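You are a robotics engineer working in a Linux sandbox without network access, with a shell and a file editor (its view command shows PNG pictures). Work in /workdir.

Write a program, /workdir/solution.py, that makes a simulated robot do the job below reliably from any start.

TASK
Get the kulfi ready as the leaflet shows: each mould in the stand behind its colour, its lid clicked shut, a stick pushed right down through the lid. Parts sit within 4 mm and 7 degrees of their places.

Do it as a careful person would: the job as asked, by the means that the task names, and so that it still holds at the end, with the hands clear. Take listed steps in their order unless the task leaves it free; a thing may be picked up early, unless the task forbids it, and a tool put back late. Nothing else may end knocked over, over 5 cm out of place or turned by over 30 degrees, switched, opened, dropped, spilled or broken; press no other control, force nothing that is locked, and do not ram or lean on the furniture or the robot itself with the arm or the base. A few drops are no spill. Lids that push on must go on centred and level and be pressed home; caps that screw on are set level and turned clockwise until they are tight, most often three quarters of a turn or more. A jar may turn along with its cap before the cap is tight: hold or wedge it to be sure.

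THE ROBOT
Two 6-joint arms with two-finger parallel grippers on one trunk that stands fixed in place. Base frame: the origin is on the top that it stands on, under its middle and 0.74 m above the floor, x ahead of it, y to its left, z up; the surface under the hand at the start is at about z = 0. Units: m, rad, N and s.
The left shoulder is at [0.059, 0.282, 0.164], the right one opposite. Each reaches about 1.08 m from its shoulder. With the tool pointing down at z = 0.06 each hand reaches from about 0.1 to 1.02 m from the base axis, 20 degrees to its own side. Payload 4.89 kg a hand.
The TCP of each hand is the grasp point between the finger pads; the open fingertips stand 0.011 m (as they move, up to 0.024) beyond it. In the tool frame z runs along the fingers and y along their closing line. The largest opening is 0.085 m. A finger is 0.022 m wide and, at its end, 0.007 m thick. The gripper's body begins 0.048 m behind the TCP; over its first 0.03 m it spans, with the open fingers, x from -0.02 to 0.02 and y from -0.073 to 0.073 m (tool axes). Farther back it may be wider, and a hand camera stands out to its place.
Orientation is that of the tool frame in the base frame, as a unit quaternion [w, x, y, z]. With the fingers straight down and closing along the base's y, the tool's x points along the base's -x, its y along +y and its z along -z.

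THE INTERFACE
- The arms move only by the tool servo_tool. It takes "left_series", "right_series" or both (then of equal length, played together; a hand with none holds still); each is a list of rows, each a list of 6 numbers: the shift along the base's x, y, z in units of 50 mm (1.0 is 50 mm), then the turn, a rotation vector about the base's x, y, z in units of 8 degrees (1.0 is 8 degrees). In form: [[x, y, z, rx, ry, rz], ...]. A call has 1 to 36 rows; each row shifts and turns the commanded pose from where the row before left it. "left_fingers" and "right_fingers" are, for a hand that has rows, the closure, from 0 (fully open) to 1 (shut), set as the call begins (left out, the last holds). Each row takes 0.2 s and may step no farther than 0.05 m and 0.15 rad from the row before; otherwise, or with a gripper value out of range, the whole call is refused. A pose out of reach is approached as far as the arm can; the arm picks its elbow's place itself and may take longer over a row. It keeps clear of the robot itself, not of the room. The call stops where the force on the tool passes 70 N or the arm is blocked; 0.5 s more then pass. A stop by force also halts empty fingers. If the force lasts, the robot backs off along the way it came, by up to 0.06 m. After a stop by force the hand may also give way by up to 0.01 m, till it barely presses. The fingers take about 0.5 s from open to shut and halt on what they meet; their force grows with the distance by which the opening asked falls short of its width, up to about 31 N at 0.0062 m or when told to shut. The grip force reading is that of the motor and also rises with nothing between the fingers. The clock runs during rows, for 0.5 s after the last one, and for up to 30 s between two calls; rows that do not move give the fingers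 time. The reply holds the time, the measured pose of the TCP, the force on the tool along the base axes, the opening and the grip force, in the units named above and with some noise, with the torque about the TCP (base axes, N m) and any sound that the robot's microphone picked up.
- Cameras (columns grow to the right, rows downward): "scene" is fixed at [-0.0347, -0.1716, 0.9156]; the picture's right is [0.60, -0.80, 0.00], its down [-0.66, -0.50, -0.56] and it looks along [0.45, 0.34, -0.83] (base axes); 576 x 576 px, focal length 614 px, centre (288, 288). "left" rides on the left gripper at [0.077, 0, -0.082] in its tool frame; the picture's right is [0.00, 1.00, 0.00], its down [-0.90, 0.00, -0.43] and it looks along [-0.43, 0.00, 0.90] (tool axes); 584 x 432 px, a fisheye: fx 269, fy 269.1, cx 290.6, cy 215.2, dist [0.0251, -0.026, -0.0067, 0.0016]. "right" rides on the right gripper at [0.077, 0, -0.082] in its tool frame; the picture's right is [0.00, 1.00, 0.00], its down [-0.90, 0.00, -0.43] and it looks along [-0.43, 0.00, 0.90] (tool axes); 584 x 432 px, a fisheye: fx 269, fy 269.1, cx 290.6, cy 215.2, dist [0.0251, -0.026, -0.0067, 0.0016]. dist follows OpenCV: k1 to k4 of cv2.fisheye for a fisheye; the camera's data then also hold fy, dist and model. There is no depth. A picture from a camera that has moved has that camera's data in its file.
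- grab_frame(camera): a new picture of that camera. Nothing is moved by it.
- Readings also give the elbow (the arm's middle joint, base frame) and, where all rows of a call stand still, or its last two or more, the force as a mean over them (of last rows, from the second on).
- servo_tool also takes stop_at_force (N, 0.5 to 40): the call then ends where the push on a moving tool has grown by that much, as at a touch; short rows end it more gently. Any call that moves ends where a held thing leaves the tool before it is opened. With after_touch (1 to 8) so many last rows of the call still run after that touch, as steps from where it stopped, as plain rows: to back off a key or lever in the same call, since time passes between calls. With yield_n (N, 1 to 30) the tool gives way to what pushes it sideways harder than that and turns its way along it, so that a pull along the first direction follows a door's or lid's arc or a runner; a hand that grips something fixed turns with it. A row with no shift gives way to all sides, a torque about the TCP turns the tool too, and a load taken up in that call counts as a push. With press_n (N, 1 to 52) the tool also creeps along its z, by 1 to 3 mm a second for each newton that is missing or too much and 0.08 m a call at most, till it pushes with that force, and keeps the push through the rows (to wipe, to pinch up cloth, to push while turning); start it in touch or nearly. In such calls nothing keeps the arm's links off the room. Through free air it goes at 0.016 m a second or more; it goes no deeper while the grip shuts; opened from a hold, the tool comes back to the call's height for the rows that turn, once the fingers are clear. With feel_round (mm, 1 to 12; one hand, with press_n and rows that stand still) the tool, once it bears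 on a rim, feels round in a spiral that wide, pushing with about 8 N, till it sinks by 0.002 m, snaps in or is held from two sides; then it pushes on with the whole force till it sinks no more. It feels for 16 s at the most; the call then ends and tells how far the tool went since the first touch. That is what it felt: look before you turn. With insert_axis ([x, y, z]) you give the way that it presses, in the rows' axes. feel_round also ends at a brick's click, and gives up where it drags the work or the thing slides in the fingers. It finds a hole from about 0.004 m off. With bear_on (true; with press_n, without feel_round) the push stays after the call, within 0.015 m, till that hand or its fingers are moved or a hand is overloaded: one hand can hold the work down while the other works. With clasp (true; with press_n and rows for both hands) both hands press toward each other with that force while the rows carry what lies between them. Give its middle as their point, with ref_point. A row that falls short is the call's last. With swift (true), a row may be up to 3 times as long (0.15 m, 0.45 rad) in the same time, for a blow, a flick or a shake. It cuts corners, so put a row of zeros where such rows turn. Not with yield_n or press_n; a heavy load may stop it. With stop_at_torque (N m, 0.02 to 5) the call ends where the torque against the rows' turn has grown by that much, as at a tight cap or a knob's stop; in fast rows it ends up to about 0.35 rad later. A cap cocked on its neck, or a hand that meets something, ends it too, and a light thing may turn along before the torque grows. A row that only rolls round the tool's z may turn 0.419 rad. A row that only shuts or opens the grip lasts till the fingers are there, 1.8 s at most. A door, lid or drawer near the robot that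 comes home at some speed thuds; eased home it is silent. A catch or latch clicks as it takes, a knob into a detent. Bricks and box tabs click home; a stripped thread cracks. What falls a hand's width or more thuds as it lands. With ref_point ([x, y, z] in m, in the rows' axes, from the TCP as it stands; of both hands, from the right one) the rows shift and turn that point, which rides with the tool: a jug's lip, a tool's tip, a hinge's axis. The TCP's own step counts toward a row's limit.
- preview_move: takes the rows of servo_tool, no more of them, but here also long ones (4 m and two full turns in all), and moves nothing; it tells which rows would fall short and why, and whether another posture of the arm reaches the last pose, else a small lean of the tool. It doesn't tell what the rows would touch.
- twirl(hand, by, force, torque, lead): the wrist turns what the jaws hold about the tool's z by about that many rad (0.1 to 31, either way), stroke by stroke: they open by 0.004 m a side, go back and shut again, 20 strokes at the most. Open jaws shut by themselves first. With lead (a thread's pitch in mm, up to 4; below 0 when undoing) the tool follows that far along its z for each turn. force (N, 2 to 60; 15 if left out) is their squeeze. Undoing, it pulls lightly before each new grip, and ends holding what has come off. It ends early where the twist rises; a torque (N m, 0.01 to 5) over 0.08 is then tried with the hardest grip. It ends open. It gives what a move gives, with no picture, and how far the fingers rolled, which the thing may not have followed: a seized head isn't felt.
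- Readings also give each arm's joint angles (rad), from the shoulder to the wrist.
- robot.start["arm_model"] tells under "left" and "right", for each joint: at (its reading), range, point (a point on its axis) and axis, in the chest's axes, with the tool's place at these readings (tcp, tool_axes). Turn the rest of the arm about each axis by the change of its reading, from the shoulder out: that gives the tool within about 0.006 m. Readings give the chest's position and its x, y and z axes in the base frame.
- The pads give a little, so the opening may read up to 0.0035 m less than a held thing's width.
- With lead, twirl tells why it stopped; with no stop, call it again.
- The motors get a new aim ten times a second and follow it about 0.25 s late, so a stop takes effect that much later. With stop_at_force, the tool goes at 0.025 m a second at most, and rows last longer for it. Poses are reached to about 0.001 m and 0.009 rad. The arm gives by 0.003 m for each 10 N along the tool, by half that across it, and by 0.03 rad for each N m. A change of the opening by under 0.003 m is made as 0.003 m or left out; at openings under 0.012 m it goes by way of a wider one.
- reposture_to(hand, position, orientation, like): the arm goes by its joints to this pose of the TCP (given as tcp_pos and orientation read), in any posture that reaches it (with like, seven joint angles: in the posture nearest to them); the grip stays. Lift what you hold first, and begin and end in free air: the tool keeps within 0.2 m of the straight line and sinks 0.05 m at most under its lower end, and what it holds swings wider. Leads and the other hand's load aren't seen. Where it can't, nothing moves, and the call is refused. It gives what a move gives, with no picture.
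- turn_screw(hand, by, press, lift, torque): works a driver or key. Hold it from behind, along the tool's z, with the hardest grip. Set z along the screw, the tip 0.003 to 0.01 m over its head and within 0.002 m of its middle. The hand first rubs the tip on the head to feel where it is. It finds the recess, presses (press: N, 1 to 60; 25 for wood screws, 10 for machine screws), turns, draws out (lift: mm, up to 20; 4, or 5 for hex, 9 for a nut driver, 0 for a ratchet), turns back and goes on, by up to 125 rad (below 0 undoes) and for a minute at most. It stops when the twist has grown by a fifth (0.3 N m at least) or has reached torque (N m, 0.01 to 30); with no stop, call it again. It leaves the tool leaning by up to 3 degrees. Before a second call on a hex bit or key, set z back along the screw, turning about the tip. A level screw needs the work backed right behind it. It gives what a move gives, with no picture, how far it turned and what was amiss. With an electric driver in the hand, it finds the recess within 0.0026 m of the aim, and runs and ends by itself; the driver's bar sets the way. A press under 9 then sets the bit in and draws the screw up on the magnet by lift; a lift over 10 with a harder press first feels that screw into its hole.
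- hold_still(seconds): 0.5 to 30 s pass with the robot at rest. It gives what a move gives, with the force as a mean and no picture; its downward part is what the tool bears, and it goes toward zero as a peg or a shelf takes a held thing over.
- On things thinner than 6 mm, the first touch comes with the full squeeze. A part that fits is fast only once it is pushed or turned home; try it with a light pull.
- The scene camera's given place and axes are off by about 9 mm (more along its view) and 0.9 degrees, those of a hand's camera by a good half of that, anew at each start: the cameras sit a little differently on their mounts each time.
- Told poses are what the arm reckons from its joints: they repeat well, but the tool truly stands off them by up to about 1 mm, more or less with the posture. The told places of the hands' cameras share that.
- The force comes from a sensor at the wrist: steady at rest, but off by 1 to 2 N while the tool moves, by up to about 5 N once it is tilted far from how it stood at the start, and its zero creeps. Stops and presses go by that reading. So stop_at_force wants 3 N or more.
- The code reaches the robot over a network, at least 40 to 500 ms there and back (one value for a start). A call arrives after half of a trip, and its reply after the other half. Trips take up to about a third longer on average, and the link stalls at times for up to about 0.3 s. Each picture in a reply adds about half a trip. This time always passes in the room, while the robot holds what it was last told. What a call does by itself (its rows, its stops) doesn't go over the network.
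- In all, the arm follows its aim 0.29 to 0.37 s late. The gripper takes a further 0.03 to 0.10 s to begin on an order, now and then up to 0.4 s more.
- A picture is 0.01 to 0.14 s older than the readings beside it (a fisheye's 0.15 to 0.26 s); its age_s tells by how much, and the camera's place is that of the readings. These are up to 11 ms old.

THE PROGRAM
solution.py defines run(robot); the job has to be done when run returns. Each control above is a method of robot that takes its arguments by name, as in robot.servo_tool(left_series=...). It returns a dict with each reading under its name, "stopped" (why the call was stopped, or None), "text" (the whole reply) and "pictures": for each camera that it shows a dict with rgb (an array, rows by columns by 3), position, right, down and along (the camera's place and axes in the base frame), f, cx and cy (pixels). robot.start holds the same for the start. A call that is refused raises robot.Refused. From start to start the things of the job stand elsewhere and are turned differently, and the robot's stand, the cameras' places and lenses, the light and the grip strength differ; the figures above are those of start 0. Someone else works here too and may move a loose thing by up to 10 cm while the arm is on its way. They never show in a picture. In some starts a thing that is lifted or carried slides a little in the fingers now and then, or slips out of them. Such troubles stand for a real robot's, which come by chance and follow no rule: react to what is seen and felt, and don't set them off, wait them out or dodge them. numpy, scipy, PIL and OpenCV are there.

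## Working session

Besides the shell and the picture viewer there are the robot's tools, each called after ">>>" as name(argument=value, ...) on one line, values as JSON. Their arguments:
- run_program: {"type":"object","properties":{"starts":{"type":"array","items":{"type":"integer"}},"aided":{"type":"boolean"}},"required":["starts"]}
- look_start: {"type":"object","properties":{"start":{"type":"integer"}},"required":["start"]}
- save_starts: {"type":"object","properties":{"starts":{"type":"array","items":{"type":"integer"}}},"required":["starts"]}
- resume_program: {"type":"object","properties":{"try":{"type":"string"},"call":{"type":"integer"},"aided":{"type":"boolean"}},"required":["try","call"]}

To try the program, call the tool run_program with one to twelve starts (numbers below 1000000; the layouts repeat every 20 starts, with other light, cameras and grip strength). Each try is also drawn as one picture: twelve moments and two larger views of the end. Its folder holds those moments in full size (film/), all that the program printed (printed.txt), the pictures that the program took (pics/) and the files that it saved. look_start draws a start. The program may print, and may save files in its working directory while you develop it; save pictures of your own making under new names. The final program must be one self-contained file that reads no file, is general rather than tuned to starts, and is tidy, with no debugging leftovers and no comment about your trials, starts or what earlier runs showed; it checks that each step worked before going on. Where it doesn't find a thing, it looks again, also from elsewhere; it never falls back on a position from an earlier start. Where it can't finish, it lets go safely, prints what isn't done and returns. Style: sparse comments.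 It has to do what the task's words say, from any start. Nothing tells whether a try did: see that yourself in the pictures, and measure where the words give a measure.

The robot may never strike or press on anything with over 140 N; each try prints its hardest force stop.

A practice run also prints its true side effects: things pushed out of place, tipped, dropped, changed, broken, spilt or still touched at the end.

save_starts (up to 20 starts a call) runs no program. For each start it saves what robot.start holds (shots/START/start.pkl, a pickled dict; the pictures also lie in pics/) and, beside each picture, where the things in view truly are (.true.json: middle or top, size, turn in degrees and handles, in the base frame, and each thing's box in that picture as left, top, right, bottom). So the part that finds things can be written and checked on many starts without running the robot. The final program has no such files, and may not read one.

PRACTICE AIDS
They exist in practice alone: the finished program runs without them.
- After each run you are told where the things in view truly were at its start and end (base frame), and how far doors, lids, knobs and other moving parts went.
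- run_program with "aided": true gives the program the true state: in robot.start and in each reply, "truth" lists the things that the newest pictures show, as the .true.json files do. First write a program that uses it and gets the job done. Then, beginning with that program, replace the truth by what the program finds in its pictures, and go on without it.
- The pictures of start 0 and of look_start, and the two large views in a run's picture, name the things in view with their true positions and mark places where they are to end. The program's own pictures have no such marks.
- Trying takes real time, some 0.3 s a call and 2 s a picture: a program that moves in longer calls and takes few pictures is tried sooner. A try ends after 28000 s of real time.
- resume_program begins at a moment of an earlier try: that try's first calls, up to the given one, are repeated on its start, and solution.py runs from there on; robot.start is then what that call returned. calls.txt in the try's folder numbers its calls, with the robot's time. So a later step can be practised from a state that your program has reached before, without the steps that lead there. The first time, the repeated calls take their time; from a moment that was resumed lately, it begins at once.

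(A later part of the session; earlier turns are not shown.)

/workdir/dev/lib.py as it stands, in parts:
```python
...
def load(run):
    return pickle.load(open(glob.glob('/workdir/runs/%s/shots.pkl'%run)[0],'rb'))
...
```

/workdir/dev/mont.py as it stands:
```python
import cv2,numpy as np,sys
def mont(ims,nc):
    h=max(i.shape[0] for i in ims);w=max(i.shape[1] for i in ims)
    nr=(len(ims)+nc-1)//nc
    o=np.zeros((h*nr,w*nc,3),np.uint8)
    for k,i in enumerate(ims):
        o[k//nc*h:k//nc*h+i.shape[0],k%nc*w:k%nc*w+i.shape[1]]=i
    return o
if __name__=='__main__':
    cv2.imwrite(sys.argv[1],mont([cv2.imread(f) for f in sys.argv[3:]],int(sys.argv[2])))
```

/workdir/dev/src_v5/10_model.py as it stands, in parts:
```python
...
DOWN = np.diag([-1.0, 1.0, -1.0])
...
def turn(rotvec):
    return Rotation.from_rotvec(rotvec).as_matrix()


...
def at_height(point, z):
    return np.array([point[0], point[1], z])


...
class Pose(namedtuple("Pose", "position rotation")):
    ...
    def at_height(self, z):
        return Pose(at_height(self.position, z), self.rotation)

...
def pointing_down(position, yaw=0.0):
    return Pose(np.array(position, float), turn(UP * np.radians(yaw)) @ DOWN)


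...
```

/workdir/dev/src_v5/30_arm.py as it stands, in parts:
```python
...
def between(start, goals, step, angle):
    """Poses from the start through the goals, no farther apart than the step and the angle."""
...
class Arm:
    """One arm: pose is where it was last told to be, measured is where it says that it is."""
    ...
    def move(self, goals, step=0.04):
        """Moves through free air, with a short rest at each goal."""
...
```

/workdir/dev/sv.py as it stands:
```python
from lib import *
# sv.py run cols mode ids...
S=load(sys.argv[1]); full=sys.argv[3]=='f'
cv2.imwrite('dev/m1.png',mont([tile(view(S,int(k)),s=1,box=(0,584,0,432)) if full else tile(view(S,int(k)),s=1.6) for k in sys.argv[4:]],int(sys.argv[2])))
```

View /workdir/runs/030_start313/film.png

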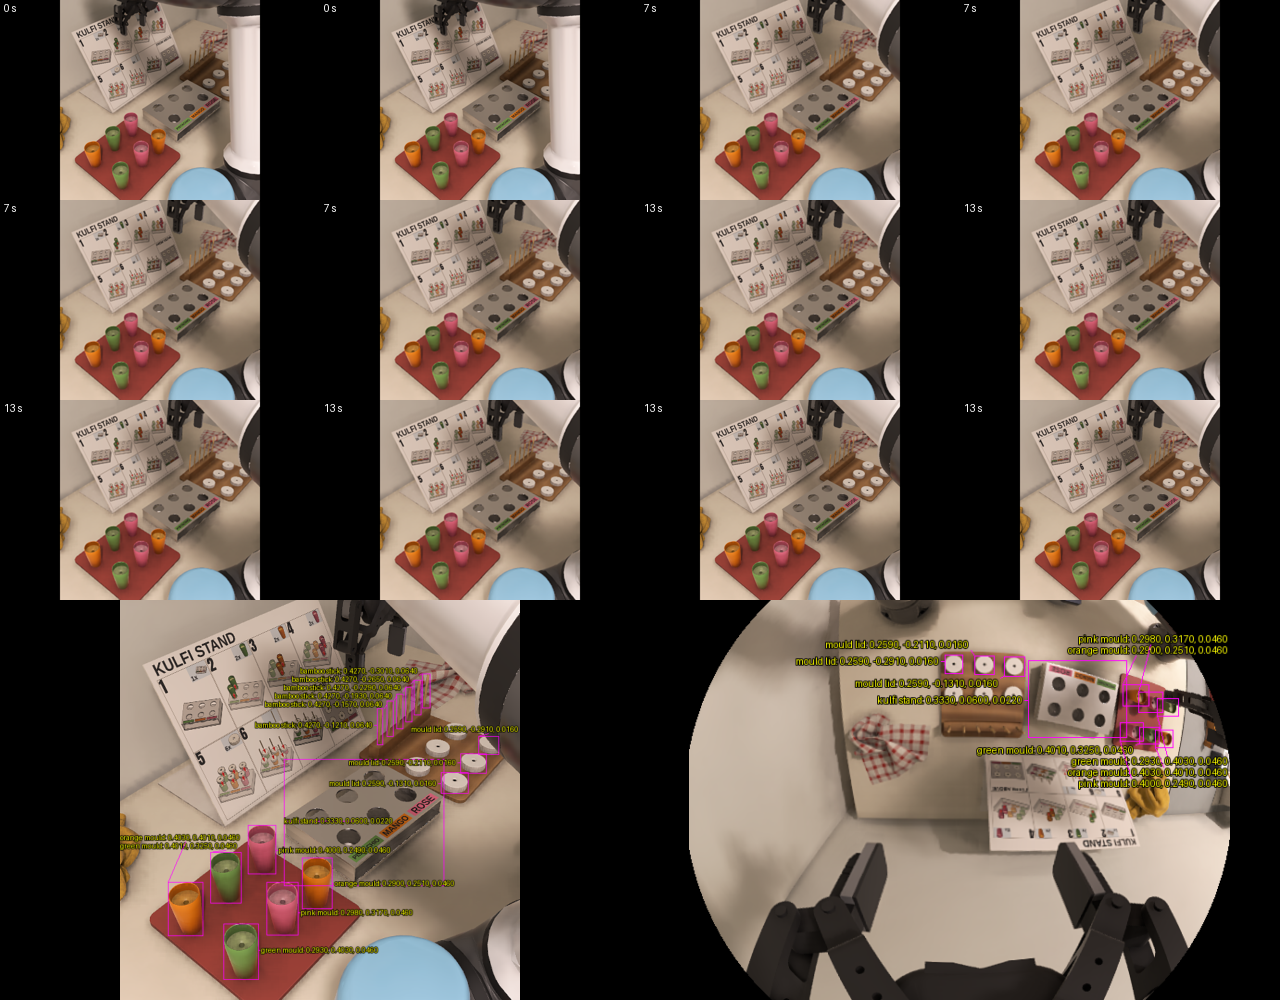

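```bash
cd /workdir && python3 - <<'E'
import pickle,glob,json,numpy as np
d=sorted(glob.glob('shots/*/start.pkl'))
print(len(d))
s=pickle.load(open('shots/13/start.pkl','rb')) if glob.glob('shots/13/start.pkl') else pickle.load(open(d[0],'rb'))
print(json.dumps(s['arm_model']['right'],default=lambda x:np.round(x,3).tolist())[:2000])
for f in d:
    s=pickle.load(open(f,'rb'))
    n=f.split('/')[1]
    t=json.load(open(glob.glob(f.replace('start.pkl','')+'**/*scene*.true.json',recursive=True)[0]))
    t=t if isinstance(t,list) else t.get('things',t)
    ys=[(x['name'],x['centre'] if 'centre' in x else x.get('middle')) for x in t]
    print(n, np.round(s['right_tcp_pos'],2), np.round(s['left_tcp_pos'],2), 'miny', min(c[1] for _,c in ys), 'maxy', max(c[1] for _,c in ys))
E
```

```text
20
{"at": [-0.29304, -0.29496, 0.0, 1.94063, 1.64707, 1.57307, -0.29409], "range": [[-2.96706, 2.96706], [-1.65806, 1.95477], [0.0, 0.0], [0.03491, 2.86234], [-1.15192, 4.76475], [-2.96706, 2.96706], [-3.05433, 3.05433]], "point": [[0.06, -0.42, 0.0], [0.0999, -0.2879, 0.0], [0.0999, -0.2879, 0.0], [-0.0563, -0.3776, 0.4067], [0.318, -0.4905, 0.3773], [0.3547, -0.3689, 0.3773], [0.4505, -0.3981, 0.2775]], "axis": [[0.0, 0.0, 1.0], [0.2889, 0.9574, 0.0], [0.0, 0.0, 0.0], [0.2889, 0.9574, 0.0], [-0.2889, -0.9574, 0.0], [-0.9574, 0.2889, -0.0014], [0.0006, -0.0026, -1.0]], "slides": [false, false, false, false, false, false, false], "tcp": [0.4506, -0.3985, 0.1354], "tool_axes": [[-1.0, -0.001, -0.0006], [-0.001, 1.0, -0.0026], [0.0006, -0.0026, -1.0]]}
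0 [ 0.54 -0.17  0.34] [0.57 0.28 0.36] miny -0.151 maxy 0.543
1 [ 0.53 -0.2   0.33] [0.4  0.83 0.3 ] miny -0.151 maxy 0.56
10 [ 0.53 -0.18  0.34] [0.62 0.39 0.25] miny -0.151 maxy 0.548
11 [ 0.54 -0.16  0.31] [0.5  0.25 0.28] miny -0.151 maxy 0.557
12 [ 0.54 -0.16  0.29] [0.5  0.25 0.25] miny -0.151 maxy 0.543
13 [ 0.45 -0.4   0.3 ] [0.47 0.01 0.29] miny -0.301 maxy 0.403
14 [ 0.58 -0.24  0.35] [0.56 0.26 0.29] miny -0.151 maxy 0.54
15 [ 0.59 -0.23  0.32] [0.53 0.19 0.35] miny -0.201 maxy 0.509
16 [ 0.53 -0.18  0.32] [0.51 0.23 0.33] miny -0.151 maxy 0.525
17 [ 0.63 -0.37  0.27] [0.55 0.08 0.26] miny -0.251 maxy 0.443
18 [ 0.59 -0.16  0.31] [0.63 0.36 0.31] miny -0.151 maxy 0.561
19 [ 0.6  -0.29  0.25] [0.51 0.23 0.33] miny -0.201 maxy 0.508
2 [ 0.55 -0.13  0.36] [0.5  0.25 0.25] miny -0.151 maxy 0.543
3 [ 0.5  -0.26  0.27] [0.51 0.23 0.32] miny -0.201 maxy 0.511
4 [ 0.54 -0.15  0.36] [0.48 0.29 0.31] miny -0.151 maxy 0.56
5 [ 0.51 -0.23  0.33] [0.53 0.18 0.34] miny -0.201 maxy 0.498
6 [ 0.56 -0.21  0.33] [0.49 0.28 0.3 ] miny -0.143 maxy 0.551
7 [ 0.62 -0.47  0.35] [0.55 0.09 0.34] miny -0.251 maxy 0.458
8 [ 0.53 -0.2   0.3 ] [0.52 0.2  0.35] miny -0.201 maxy 0.523
9 [ 0.54 -0.14  0.28] [0.53 0.33 0.25] miny -0.151 maxy 0.545
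```

```bash
cd /workdir && ls shots/0 shots/0/pics && python3 - <<'E'
import cv2,numpy as np,glob
ims=[]
for n in range(20):
    f=glob.glob(f'shots/{n}/pics/*right.png')[0]
    im=cv2.resize(cv2.imread(f),(380,281),interpolation=cv2.INTER_AREA)
    cv2.putText(im,str(n),(5,20),0,0.7,(0,255,255),2)
    ims.append(im)
cv2.imwrite('dev/m1.png',np.vstack([np.hstack(ims[i:i+4]) for i in range(0,20,4)]))
print('ok')
E
```

```text
shots/0:
pics
start.pkl

shots/0/pics:
000_left.json
000_left.png
000_left.true.json
000_right.json
000_right.png
000_right.true.json
000_scene.json
000_scene.png
000_scene.true.json
ok
```

View /workdir/dev/m1.png

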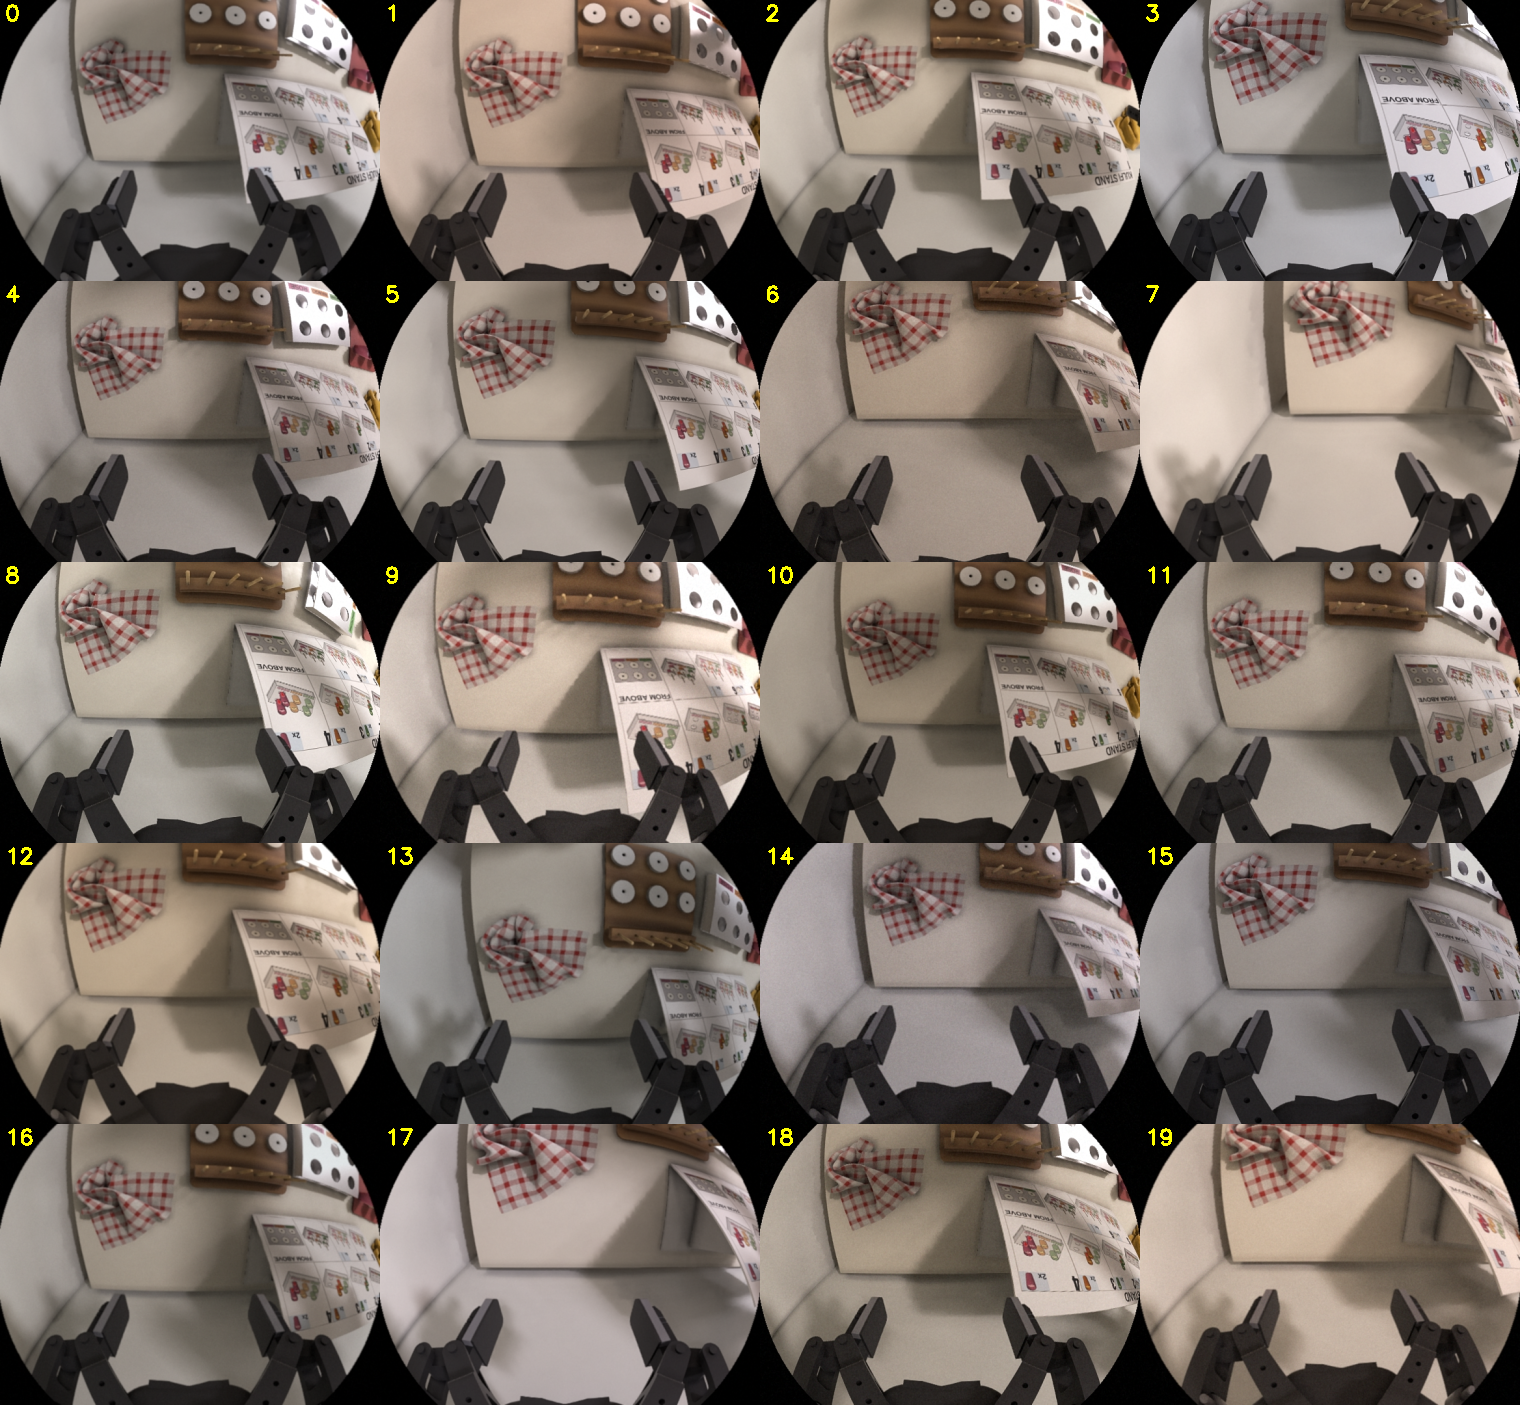

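```bash
cd /workdir && cat src/10_model.py src/30_arm.py > solution.py && cat >> solution.py <<'E'

def run(robot):
    left, right = Arm(robot, "left"), Arm(robot, "right")
    left.move([left.pose.at_height(0.38), pointing_down((0.29, 0.13, 0.36))])
    right.move([right.pose.at_height(0.42), pointing_down((0.40, -0.27, 0.62))])
    def probe():
        for z in (0.03, 0.15, 0.27, 0.36):
            line = ''
            for x in (0.2, 0.26, 0.34, 0.44):
                for y in (-0.22, -0.3, -0.38):
                    for yaw in (0, -90):
                        rows = left.rows(between(left.pose, [pointing_down((0.4, 0, max(z, 0.2)), yaw), pointing_down((x, y, z), yaw)], 0.09, 0.4))
                        r = robot.preview_move(left_series=rows)
                        s = r.get('left hand would fall short')
                        line += '.' if s is None else ('O' if 'other arm' in str(s) else 'x')
                    line += ' '
                line += '| '
            print(z, line)
    print('old'); probe()
    for name, pose in (('B', Pose(np.array([0.47, -0.28, 0.85]), turn(np.array([0, -np.radians(60), 0])) @ DOWN)),
                       ('C', Pose(np.array([0.47, -0.28, 0.98]), turn(np.array([0, -np.radians(90), 0])) @ DOWN))):
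        rows = right.rows(between(right.pose, [pose], 0.09, 0.4))
        print(name, robot.preview_move(right_series=rows)['text'][:300])
        try:
            right.move([pose])
        except Setback as e:
            print(e)
        r = robot.grab_frame(camera='right')
        r = robot.hold_still(seconds=0.5)
        print(r['right_tcp_pos'], r['right_joint angles'], r['right_elbow'], r['right_contact_force'])
        probe()
E
echo ok
```

```text
ok
```

>>> run_program(starts=[313], aided=true)

```text
start 313: the program ran to its end; ended at 32 s after 298 calls; force stops 0; side effects: none; picture: runs/031_start313/film.png
truly, at the start (base frame, m): kulfi stand middle [0.333, 0.06, 0.022], turned -96.0 degrees; green mould middle [0.401, 0.325, 0.046], turned -91.0 degrees; bamboo stick middle [0.427, -0.121, 0.064], turned -90.0 degrees; green mould middle [0.293, 0.403, 0.046], turned -91.0 degrees; bamboo stick middle [0.427, -0.157, 0.064], turned -90.0 degrees; orange mould middle [0.29, 0.251, 0.046], turned -91.0 degrees; bamboo stick middle [0.427, -0.193, 0.064], turned -90.0 degrees; orange mould middle [0.403, 0.401, 0.046], turned -91.0 degrees; bamboo stick middle [0.427, -0.229, 0.064], turned -90.0 degrees; pink mould middle [0.298, 0.317, 0.046], turned -105.0 degrees; bamboo stick middle [0.427, -0.265, 0.064], turned -90.0 degrees; pink mould middle [0.4, 0.249, 0.046], turned -91.0 degrees; bamboo stick middle [0.427, -0.301, 0.064], turned -90.0 degrees; mould lid middle [0.259, -0.131, 0.016], turned 90.0 degrees; mould lid middle [0.259, -0.211, 0.016], turned 90.0 degrees; mould lid middle [0.259, -0.291, 0.016], turned 90.0 degrees
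truly, at the end (base frame, m): kulfi stand middle [0.333, 0.06, 0.022], turned -96.0 degrees; green mould middle [0.401, 0.325, 0.046], turned -91.0 degrees; bamboo stick middle [0.427, -0.121, 0.064], turned -90.0 degrees; green mould middle [0.293, 0.403, 0.046], turned -91.0 degrees; bamboo stick middle [0.427, -0.157, 0.064], turned -90.0 degrees; orange mould middle [0.29, 0.251, 0.046], turned -91.0 degrees; bamboo stick middle [0.427, -0.193, 0.064], turned -90.0 degrees; orange mould middle [0.403, 0.401, 0.046], turned -91.0 degrees; bamboo stick middle [0.427, -0.229, 0.064], turned -90.0 degrees; pink mould middle [0.298, 0.317, 0.046], turned -105.0 degrees; bamboo stick middle [0.427, -0.265, 0.064], turned -90.0 degrees; pink mould middle [0.4, 0.249, 0.046], turned -91.0 degrees; bamboo stick middle [0.427, -0.301, 0.064], turned -90.0 degrees; mould lid middle [0.259, -0.131, 0.016], turned 90.0 degrees; mould lid middle [0.259, -0.211, 0.016], turned 90.0 degrees; mould lid middle [0.259, -0.291, 0.016], turned 90.0 degrees
old
0.03 O. O. Ox | .. .. .. | .. .. .. | .. .. .. | 
0.15 .. OO OO | .. .. .. | .. .. .. | .. .. .. | 
0.27 .. .. .. | .. .. .. | .. .. .. | .. .. xx | 
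0.36 .. .. xx | .. .. OO | .. OO OO | OO OO OO | 
B every row is in reach
[0.4702, -0.2799, 0.8506] [0.028, -0.215, 0.0, 0.892, 1.724, 1.592, 0.01] [-0.0311, -0.4161, 0.579] [-2.0, 1.5, -2.2]
0.03 O. O. Ox | .. .. .. | .. .. .. | .. .. .. | 
0.15 .. OO OO | .. .. .. | .. .. .. | .. .. .. | 
0.27 .. .. .. | .. .. .. | .. .. .. | .. .. xx | 
0.36 .. .. xx | .. .. xx | .. .. xx | .. xx xx | 
C every row is in reach
[0.4699, -0.2798, 0.9799] [0.033, -0.192, 0.0, 0.897, 2.274, 1.6, 0.0] [-0.022, -0.4161, 0.5811] [-3.8, 3.3, -2.4]
0.03 O. O. Ox | .. .. .. | .. .. .. | .. .. .. | 
0.15 .. OO OO | .. .. .. | .. .. .. | .. .. .. | 
0.27 .. .. .. | .. .. .. | .. .. .. | .. .. xx | 
0.36 .. .. xx | .. .. xx | .. .. xx | .. xx xx |
```

```bash
cd /workdir && ls runs/031_start313/pics && python3 - <<'E'
import cv2,numpy as np,glob
fs=sorted(glob.glob('runs/031_start313/pics/*right.png'))[1:]
ims=[cv2.imread(f) for f in fs]
s=cv2.imread(sorted(glob.glob('runs/031_start313/film/*.png'))[-1]); s=cv2.resize(s,(int(s.shape[1]*432/s.shape[0]),432))
cv2.imwrite('dev/m1.png',np.hstack(ims+[s])); print('ok')
E
```

```text
000_left.json
000_left.png
000_right.json
000_right.png
000_scene.json
000_scene.png
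103_right.json
103_right.png
205_right.json
205_right.png
ok
```

View /workdir/dev/m1.png

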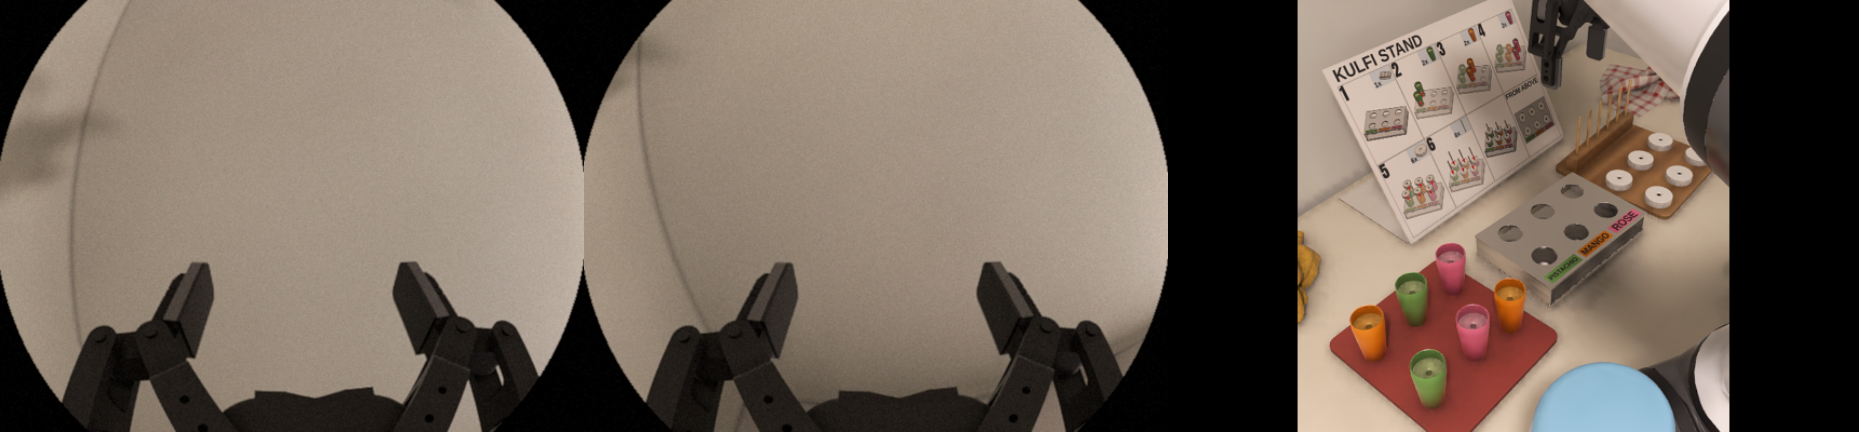

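```bash
cd /workdir && cat dev/ed.py; grep -n "fell short" runs/030_start311/log.txt | head; sed -n 640,700p runs/030_start311/log.txt | cut -c1-260
```

```text
def sub(f, a, b, n=1):
    s=open(f).read(); assert s.count(a)==n, (f, a, s.count(a)); open(f,'w').write(s.replace(a,b))
M,V,A,R,J=['/workdir/src/'+x for x in ('10_model.py','20_vision.py','30_arm.py','40_room.py','50_job.py')]
673:!! probe the arm fell short
674:!! set_stick the arm fell short
675:!!! the arm fell short
      #518 t762 rows36  -> (321.5 4.6 120.6) w24.7 g0 F[-0.8, 1.4, -1.1]  
      #519 t764 rows7  -> (319.2 3.4 65.4) w24.7 g0 F[-0.5, 2.0, -0.8]  
    LOOK V96 P[(319.2 3.4 65.4) lean23,-37 tw-148] held None bamboo stick [0.357, 0.025, 0.012] t90 z[0.008, 0.015] | bamboo stick [0.365, 0.129, 0.083] t1 z[0.028, 0.138]
    fit_freely [[V93, V94, V95, V96], stick[(310.2 -2.2 14.8) t89/-148 s0.83]] -> stick[(310.2 -2.2 14.9) t89/-148 s0.83] 
      #522 t767 rows5  -> (320.7 4.3 57.2) w24.7 g0 F[-0.9, 1.5, -0.6]  
      #523 t769 rows7 {'stop_at_force': 5} -> (320.8 3.7 33.7) w24.7 g0 F[-1.7, 2.2, 0.0] stopped in row 7 (left hand): the force on the tool changed by as much 
      #524 t771 rows3  -> (320.7 3.9 34.7) w24.7 g0 F[-1.0, 1.9, -1.1]  
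    LOOK V97 P[(320.7 3.9 34.7) lean23,-37 tw-148] held None bamboo stick [0.357, 0.025, 0.012] t90 z[0.008, 0.015] | pink mould [0.366, 0.13, 0.045] t0 z[0.008, 0.082]
    fit_freely [[V93, V94, V95, V96, V97], stick[(310.2 -2.2 14.9) t89/-148 s0.83]] -> stick[(310.1 -2.1 15.3) t89/-148 s0.81] 
      #526 t773 rows2  -> (320.7 3.9 34.7) w5.2 g37 F[-1.0, 2.1, -0.9]  
      #527 t775 rows6  -> (320.6 3.8 74.3) w5.2 g37 F[-0.3, 1.9, -1.3]  
    plan_placing [[orange, 0]] -> [P[(358.3 203.9 218.3) lean0,-45 tw0], P[(358.3 203.9 146.3) lean0,-45 tw0]] 
      #530 t782 rows31  -> (359.4 203.0 218.4) w5.2 g38 F[0.1, 2.0, -0.2]  
    LOOK V98 P[(359.4 203.0 218.4) lean-0,-45 tw-0] held stick[(-22.2 0.0 5.7) t135/180 s0.00] bamboo stick [0.382, 0.203, 0.176] t179 z[0.121, 0.231] | bamboo stick [0.308, 0.214, 0.083] t0 z[0.028, 0.138]
>> set_stick [[orange, 0], V98, P[(358.3 203.9 146.3) lean0,-45 tw0]] call 531
    fit [[V98], lid[(378.0 203.9 85.0) L s0.00]] -> lid[(378.3 203.3 85.0) L s0.72] 
    lid_hole [V98, (378.3 203.3 85.0)] -> (378.7 203.2 85.0) 
    stick_end [V98, stick[(379.1 203.0 230.1) t0/-167 s0.00]] -> (794.4 -18.5 -607.2) 
>> probe [(378.7 213.2 85.0), 0.018] call 531
      #532 t785 rows6  -> (359.1 212.8 202.4) w5.2 g38 F[-0.2, 2.1, 0.0]  
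      #533 t788 rows20 {'stop_at_force': 4} -> (359.2 212.8 183.2) w5.2 g37 F[0.1, 2.1, 0.7] stopped in row 12 (left hand): the force on the tool changed by as muc 
    LOOK V99 P[(359.2 212.8 183.2) lean-0,-44 tw-0] held stick[(-22.0 0.0 5.5) t136/180 s0.00] bamboo stick [0.38, 0.213, 0.14] t177 z[0.085, 0.195] | bamboo stick [0.308, 0.214, 0.083] t0 z[0.028, 0.138]
    stick_end [V99, stick[(378.9 212.8 194.4) t0/-174 s0.00]] -> (646.7 -16.7 -762.5) 
    probe  -> [(336.4 213.9 85.0), 0.0006173, True] 
>> probe [(378.6 193.2 85.0), 0.018] call 534
      #535 t791 rows9  -> (360.9 192.3 202.0) w5.2 g37 F[0.1, 3.5, -1.1]  
      #536 t796 rows19 {'stop_at_force': 4} -> (361.2 192.3 166.1) w5.2 g38 F[-0.1, 3.3, -0.3]  
    LOOK V100 P[(361.2 192.3 166.1) lean-1,-67 tw-0] held stick[(-17.0 -0.0 12.6) t113/-179 s0.00] bamboo stick [0.398, 0.192, 0.135] t159 z[0.082, 0.188] | bamboo stick [0.308, 0.214, 0.083] t0 z[0.028, 0.138]
    stick_end [V100, stick[(379.3 192.3 177.0) t0/-164 s0.00]] -> (966.2 -26.4 -256.4) 
    probe  -> [(417.2 191.3 85.0), 0.01806, False] 
>> probe [(378.7 216.2 85.0), 0.018] call 537
      #538 t798 rows9  -> (360.6 204.8 198.9) w5.2 g38 F[0.0, 2.9, -1.1]  
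      text clock: 798.3 left_tcp_pos: [0.3606, 0.2048, 0.1989] left_orientation: [0.555, 0.0, 0.832, -0.005] left_contact_force: [0.0, 2.9, -1.1] left_wrist_torque: [-0.17, -0.15, -0.31] left_grip_width: 0.0052 left_grip_force: 37.9 left_joint angles: [0.59, 0
!! probe the arm fell short
!! set_stick the arm fell short
!!! the arm fell short
>> back_off [] call 538
      #539 t800 rows2  -> (360.6 204.7 198.9) w5.2 g38 F[0.1, 3.0, -1.2]  
      #540 t801 rows4  -> (361.2 205.4 248.8) w5.2 g38 F[0.1, 3.0, -1.0]  
>> survey [(361.2 205.4 248.8)] call 540
      #542 t808 rows26  -> (360.7 205.1 250.0) w5.2 g38 F[0.0, -0.2, 0.2]  
    LOOK V101 P[(360.7 205.1 250.0) lean-0,0 tw90] held stick[(-17.0 -0.0 12.6) t113/-179 s0.00] bamboo stick [0.36, 0.19, 0.204] t133 z[0.164, 0.244] | bamboo stick [0.308, 0.214, 0.083] t0 z[0.028, 0.138]
      #545 t813 rows18  -> (360.6 205.1 199.4) w5.2 g37 F[-0.7, -0.7, 0.0]  
    LOOK V102 P[(360.6 205.1 199.4) lean0,0 tw-0] held stick[(-17.0 -0.0 12.6) t113/-179 s0.00] bamboo stick [0.346, 0.205, 0.152] t134 z[0.112, 0.193] | bamboo stick [0.308, 0.214, 0.083] t0 z[0.028, 0.138]
      #548 t818 rows19  -> (360.6 205.1 199.8) w5.2 g37 F[-0.3, -0.4, 0.2]  
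    LOOK V103 P[(360.6 205.1 199.8) lean-0,-0 tw-90] held stick[(-17.0 -0.0 12.6) t113/-179 s0.00] bamboo stick [0.361, 0.219, 0.153] t135 z[0.112, 0.194] | bamboo stick [0.308, 0.214, 0.083] t0 z[0.028, 0.138]
    fit_stand [V101, Stand[333.5 210.5 261.6 s0.68]] -> Stand[334.0 210.2 261.4 s0.65] 
    fit_stand [V102, Stand[333.5 210.5 261.6 s0.68]] -> Stand[333.8 209.9 261.4 s0.63] 
    fit_stand [V103, Stand[333.5 210.5 261.6 s0.68]] -> Stand[333.9 210.1 261.7 s0.63] 
>> check_slots [[V101, V102, V103]] call 549
    fit [[V101, V102, V103], stick[(389.7 277.6 138.0) L s0.00]] -> stick[(390.0 277.4 138.0) L s0.61] 
    fit [[V101, V102, V103], stick[(318.5 288.4 138.0) L s0.00]] -> stick[(318.2 289.9 138.0) L s0.64] 
    fit [[V101, V102, V103], lid[(378.5 203.5 85.0) L s0.00]] -> lid[(378.8 203.7 85.0) L s0.62] 
    fit [[V101, V102, V103], stick[(307.3 214.2 138.0) L s0.00]] -> stick[(308.8 213.4 138.0) L s0.64] 
    fit [[V101, V102, V103], stick[(296.1 140.1 138.0) L s0.00]] -> stick[(296.3 138.6 138.0) L s0.53] 
    survey  -> [V101, V102, V103] 
== ADVANCE call 549 ('orange', 0) 553555 held stick[(-17.0 -0.0 12.6) t113/-179 s0.00] [12, 12, 12, 12, 10]
      preview 12 row 12 (row 12: the arm would meet the robot's body; short by 0.039 m and 0.0 rad; no clear posture reaches the last pose from here; it does with the 
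      preview 12 row 9, 10, 11, 12 (row 9: the arm would meet the robot's body; short by 0.019 m and 0.0 rad; no clear posture reaches the last pose from here; it does
    plan_placing [[orange, 0]] -> [P[(369.4 187.8 219.2) lean58,-34 tw60], P[(369.4 187.8 147.2) lean58,-34 tw60]] 
      #554 t828 rows35  -> (370.4 188.7 219.1) w5.2 g38 F[-0.9, 1.5, -3.0]  
```

```bash
cd /workdir && python3 dev/sv.py 030_start311 3 f 98 99 100 && echo ok; cat dev/lib.py | head -60; sed -n 700,740p runs/030_start311/log.txt | cut -c1-220
```

```text
ok
import glob,sys,pickle,time
sys.path.insert(0,'/workdir/dev')
from mont import mont
for f in sorted(glob.glob('/workdir/src/[1-8]*.py')): exec(compile(open(f).read(),f,'exec'))
np.set_printoptions(precision=2,suppress=True,linewidth=200)
def mkview(d,mount=np.zeros(6),gain=np.ones(3),gap=None):
    return View(d['pictures']['left'],mount,gain,Pose(d['tcp'],d['R']),gap if gap is not None else d.get('w',0.085))
def bgr(v,s=1): return cv2.resize((np.clip(v.rgb,0,1)*255).astype(np.uint8)[:,:,::-1],None,fx=s,fy=s,interpolation=cv2.INTER_CUBIC)
def dots(im,uv,s=1,c=(0,255,255),r=1):
    for p in uv.reshape(-1,2): cv2.circle(im,tuple(int(round(((x+0.5)*s-0.5)*8)) for x in p),r*8,c,-1,cv2.LINE_AA,3)
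def draw(im,v,part,s=1,c=(0,255,255)):
    uv,n,o,i=outline(v,part.shape,part.top[None],part.axis[None]); dots(im,uv[(o+i)>0],s,c)
def load(run):
    return pickle.load(open(glob.glob('/workdir/runs/%s/shots.pkl'%run)[0],'rb'))
def view(S,k,mount=None,gain=None):
    d=S[k]; pic=dict(d['pic']); pic['rgb']=cv2.imdecode(np.frombuffer(pic.pop('png'),np.uint8),1)
    v=View(pic,S[-1]['mount'] if mount is None else mount,S[-1]['gain'] if gain is None else gain,Pose(d['tcp'],d['R']),d['w']); v.n=k
    v.held=d['held'] and Part(*d['held']); v.truth=d['truth']; return v
def tile(v,im=None,s=2,box=(170,410,130,390)):
    im=bgr(v,s) if im is None else im
    im=im[int(box[2]*s):int(box[3]*s),int(box[0]*s):int(box[1]*s)].copy(); cv2.putText(im,'V%d'%v.n,(5,20),0,0.7,(0,255,255),2); return im
      #554 t828 rows35  -> (370.4 188.7 219.1) w5.2 g38 F[-0.9, 1.5, -3.0]  
    LOOK V104 P[(370.4 188.7 219.1) lean58,-34 tw60] held stick[(-17.0 -0.0 12.6) t113/-179 s0.00] bamboo stick [0.39, 0.221, 0.188] t158 z[0.135, 0.24] | bamboo stick [0.366, 0.129, 0.083] t1 z[0.028, 0.138]
>> set_stick [[orange, 0], V104, P[(369.4 187.8 147.2) lean58,-34 tw60]] call 555
    fit [[V104], lid[(378.5 203.5 85.0) L s0.00]] -> lid[(378.5 203.1 85.0) L s0.74] 
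    lid_hole [V104, (378.5 203.1 85.0)] -> (379.3 203.1 85.0) 
    stick_end [V104, stick[(379.5 204.4 229.9) t0/14 s0.00]] -> (488.5 800.8 -346.5) 
>> probe [(370.6 208.1 84.9), 0.018] call 555
      #556 t831 rows8  -> (362.5 194.5 217.4) w5.2 g38 F[-0.5, 0.7, -1.9]  
      #557 t835 rows19 {'stop_at_force': 4} -> (362.8 194.2 183.9) w5.2 g37 F[-0.7, 0.7, -0.7] stopped in row 19 (left hand): the force on the tool changed by as muc 
    LOOK V105 P[(362.8 194.2 183.9) lean38,-22 tw60] held stick[(-8.4 0.1 15.2) t136/-180 s0.00] bamboo stick [0.374, 0.214, 0.14] t178 z[0.085, 0.195] | bamboo stick [0.308, 0.214, 0.083] t0 z[0.028, 0.138]
    stick_end [V105, stick[(371.1 208.6 178.8) t0/-152 s0.00]] -> (409.4 671.1 -618.1) 
    probe  -> [(374.6 214.2 85.0), 0.01611, True] 
>> probe [(379.3 203.1 85.0), 0.008] call 558
      #559 t838 rows7  -> (371.4 189.5 193.1) w5.2 g37 F[-1.2, 0.9, -1.1]  
      #560 t840 rows9 {'stop_at_force': 4} -> (371.6 189.4 181.5) w5.2 g38 F[-0.5, 0.5, -1.2] stopped in row 8 (left hand): the force on the tool changed by as much 
    LOOK V106 P[(371.6 189.4 181.5) lean35,-20 tw60] held stick[(-19.0 0.1 3.2) t140/-180 s0.00] bamboo stick [0.381, 0.206, 0.136] t174 z[0.081, 0.191] | bamboo stick [0.366, 0.129, 0.083] t1 z[0.028, 0.138]
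    stick_end [V106, stick[(379.9 203.8 191.3) t0/119 s0.00]] -> (388.6 637.7 -665.1) 
    probe  -> [(378.2 200.8 85.0), 0.003716, True] 
      #562 t843 rows8 {'stop_at_force': 30} -> (371.6 188.5 152.0) w5.2 g37 F[-1.0, 0.5, 11.2]  
      #563 t845 rows2  -> (371.5 188.6 152.0) w18.7 g0 F[-1.1, 0.5, -1.5]  
      #564 t847 rows7  -> (371.2 189.4 227.7) w18.7 g0 F[-0.6, 0.6, -1.4]  
== ADVANCE call 564 ('orange', 0) 554555 held None [12, 12, 12, 12, 12]
>> press_stick [[orange, 0]] call 564
      #567 t852 rows18  -> (378.5 203.0 229.7) w0.0 g32 F[-0.7, -0.1, 0.0]  
      #568 t857 rows17 {'stop_at_force': 25} -> (379.5 202.5 161.7) w0.0 g32 F[-0.7, -0.9, 4.3] stopped in row 17 (left hand): the force on the tool changed by as muc 
      #569 t858 rows3  -> (379.2 202.6 180.9) w0.0 g32 F[0.1, -0.4, -0.2]  
>> survey [(334.0 210.2 44.0)] call 569
      #571 t863 rows18  -> (333.6 210.6 239.9) w0.0 g32 F[-0.1, -0.3, 0.1]  
    LOOK V107 P[(333.6 210.6 239.9) lean0,-0 tw-90] held None bamboo stick [0.308, 0.214, 0.083] t0 z[0.028, 0.138] | mould lid [0.308, 0.214, 0.079] t0 z[0.072, 0.085]
      #574 t867 rows15  -> (333.6 210.6 240.1) w0.0 g32 F[-0.3, -0.4, 0.4]  
    LOOK V108 P[(333.6 210.6 240.1) lean0,-0 tw-0] held None bamboo stick [0.308, 0.214, 0.083] t0 z[0.028, 0.138] | mould lid [0.308, 0.214, 0.079] t0 z[0.072, 0.085]
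      #577 t872 rows15  -> (333.5 210.6 239.6) w0.0 g32 F[-0.1, -0.5, 0.0]  
    LOOK V109 P[(333.5 210.6 239.6) lean0,0 tw90] held None bamboo stick [0.308, 0.214, 0.083] t0 z[0.028, 0.138] | mould lid [0.308, 0.214, 0.079] t0 z[0.072, 0.085]
    fit_stand [V107, Stand[334.0 210.2 261.4 s0.65]] -> Stand[334.2 210.3 261.8 s0.61] 
    fit_stand [V108, Stand[334.0 210.2 261.4 s0.65]] -> Stand[333.5 209.7 261.0 s0.61] 
    fit_stand [V109, Stand[334.0 210.2 261.4 s0.65]] -> Stand[334.0 210.0 261.4 s0.69] 
>> check_slots [[V107, V108, V109]] call 578
    fit [[V107, V108, V109], stick[(389.7 277.5 138.0) L s0.00]] -> stick[(390.2 277.7 138.0) L s0.62] 
    fit [[V107, V108, V109], stick[(318.5 288.2 138.0) L s0.00]] -> stick[(318.5 288.9 138.0) L s0.70] 
    fit [[V107, V108, V109], stick[(378.5 203.3 138.0) L s0.00]] -> stick[(379.7 203.2 138.0) L s0.62] 
    fit [[V107, V108, V109], stick[(307.3 214.1 138.0) L s0.00]] -> stick[(308.8 213.5 138.0) L s0.67] 
```

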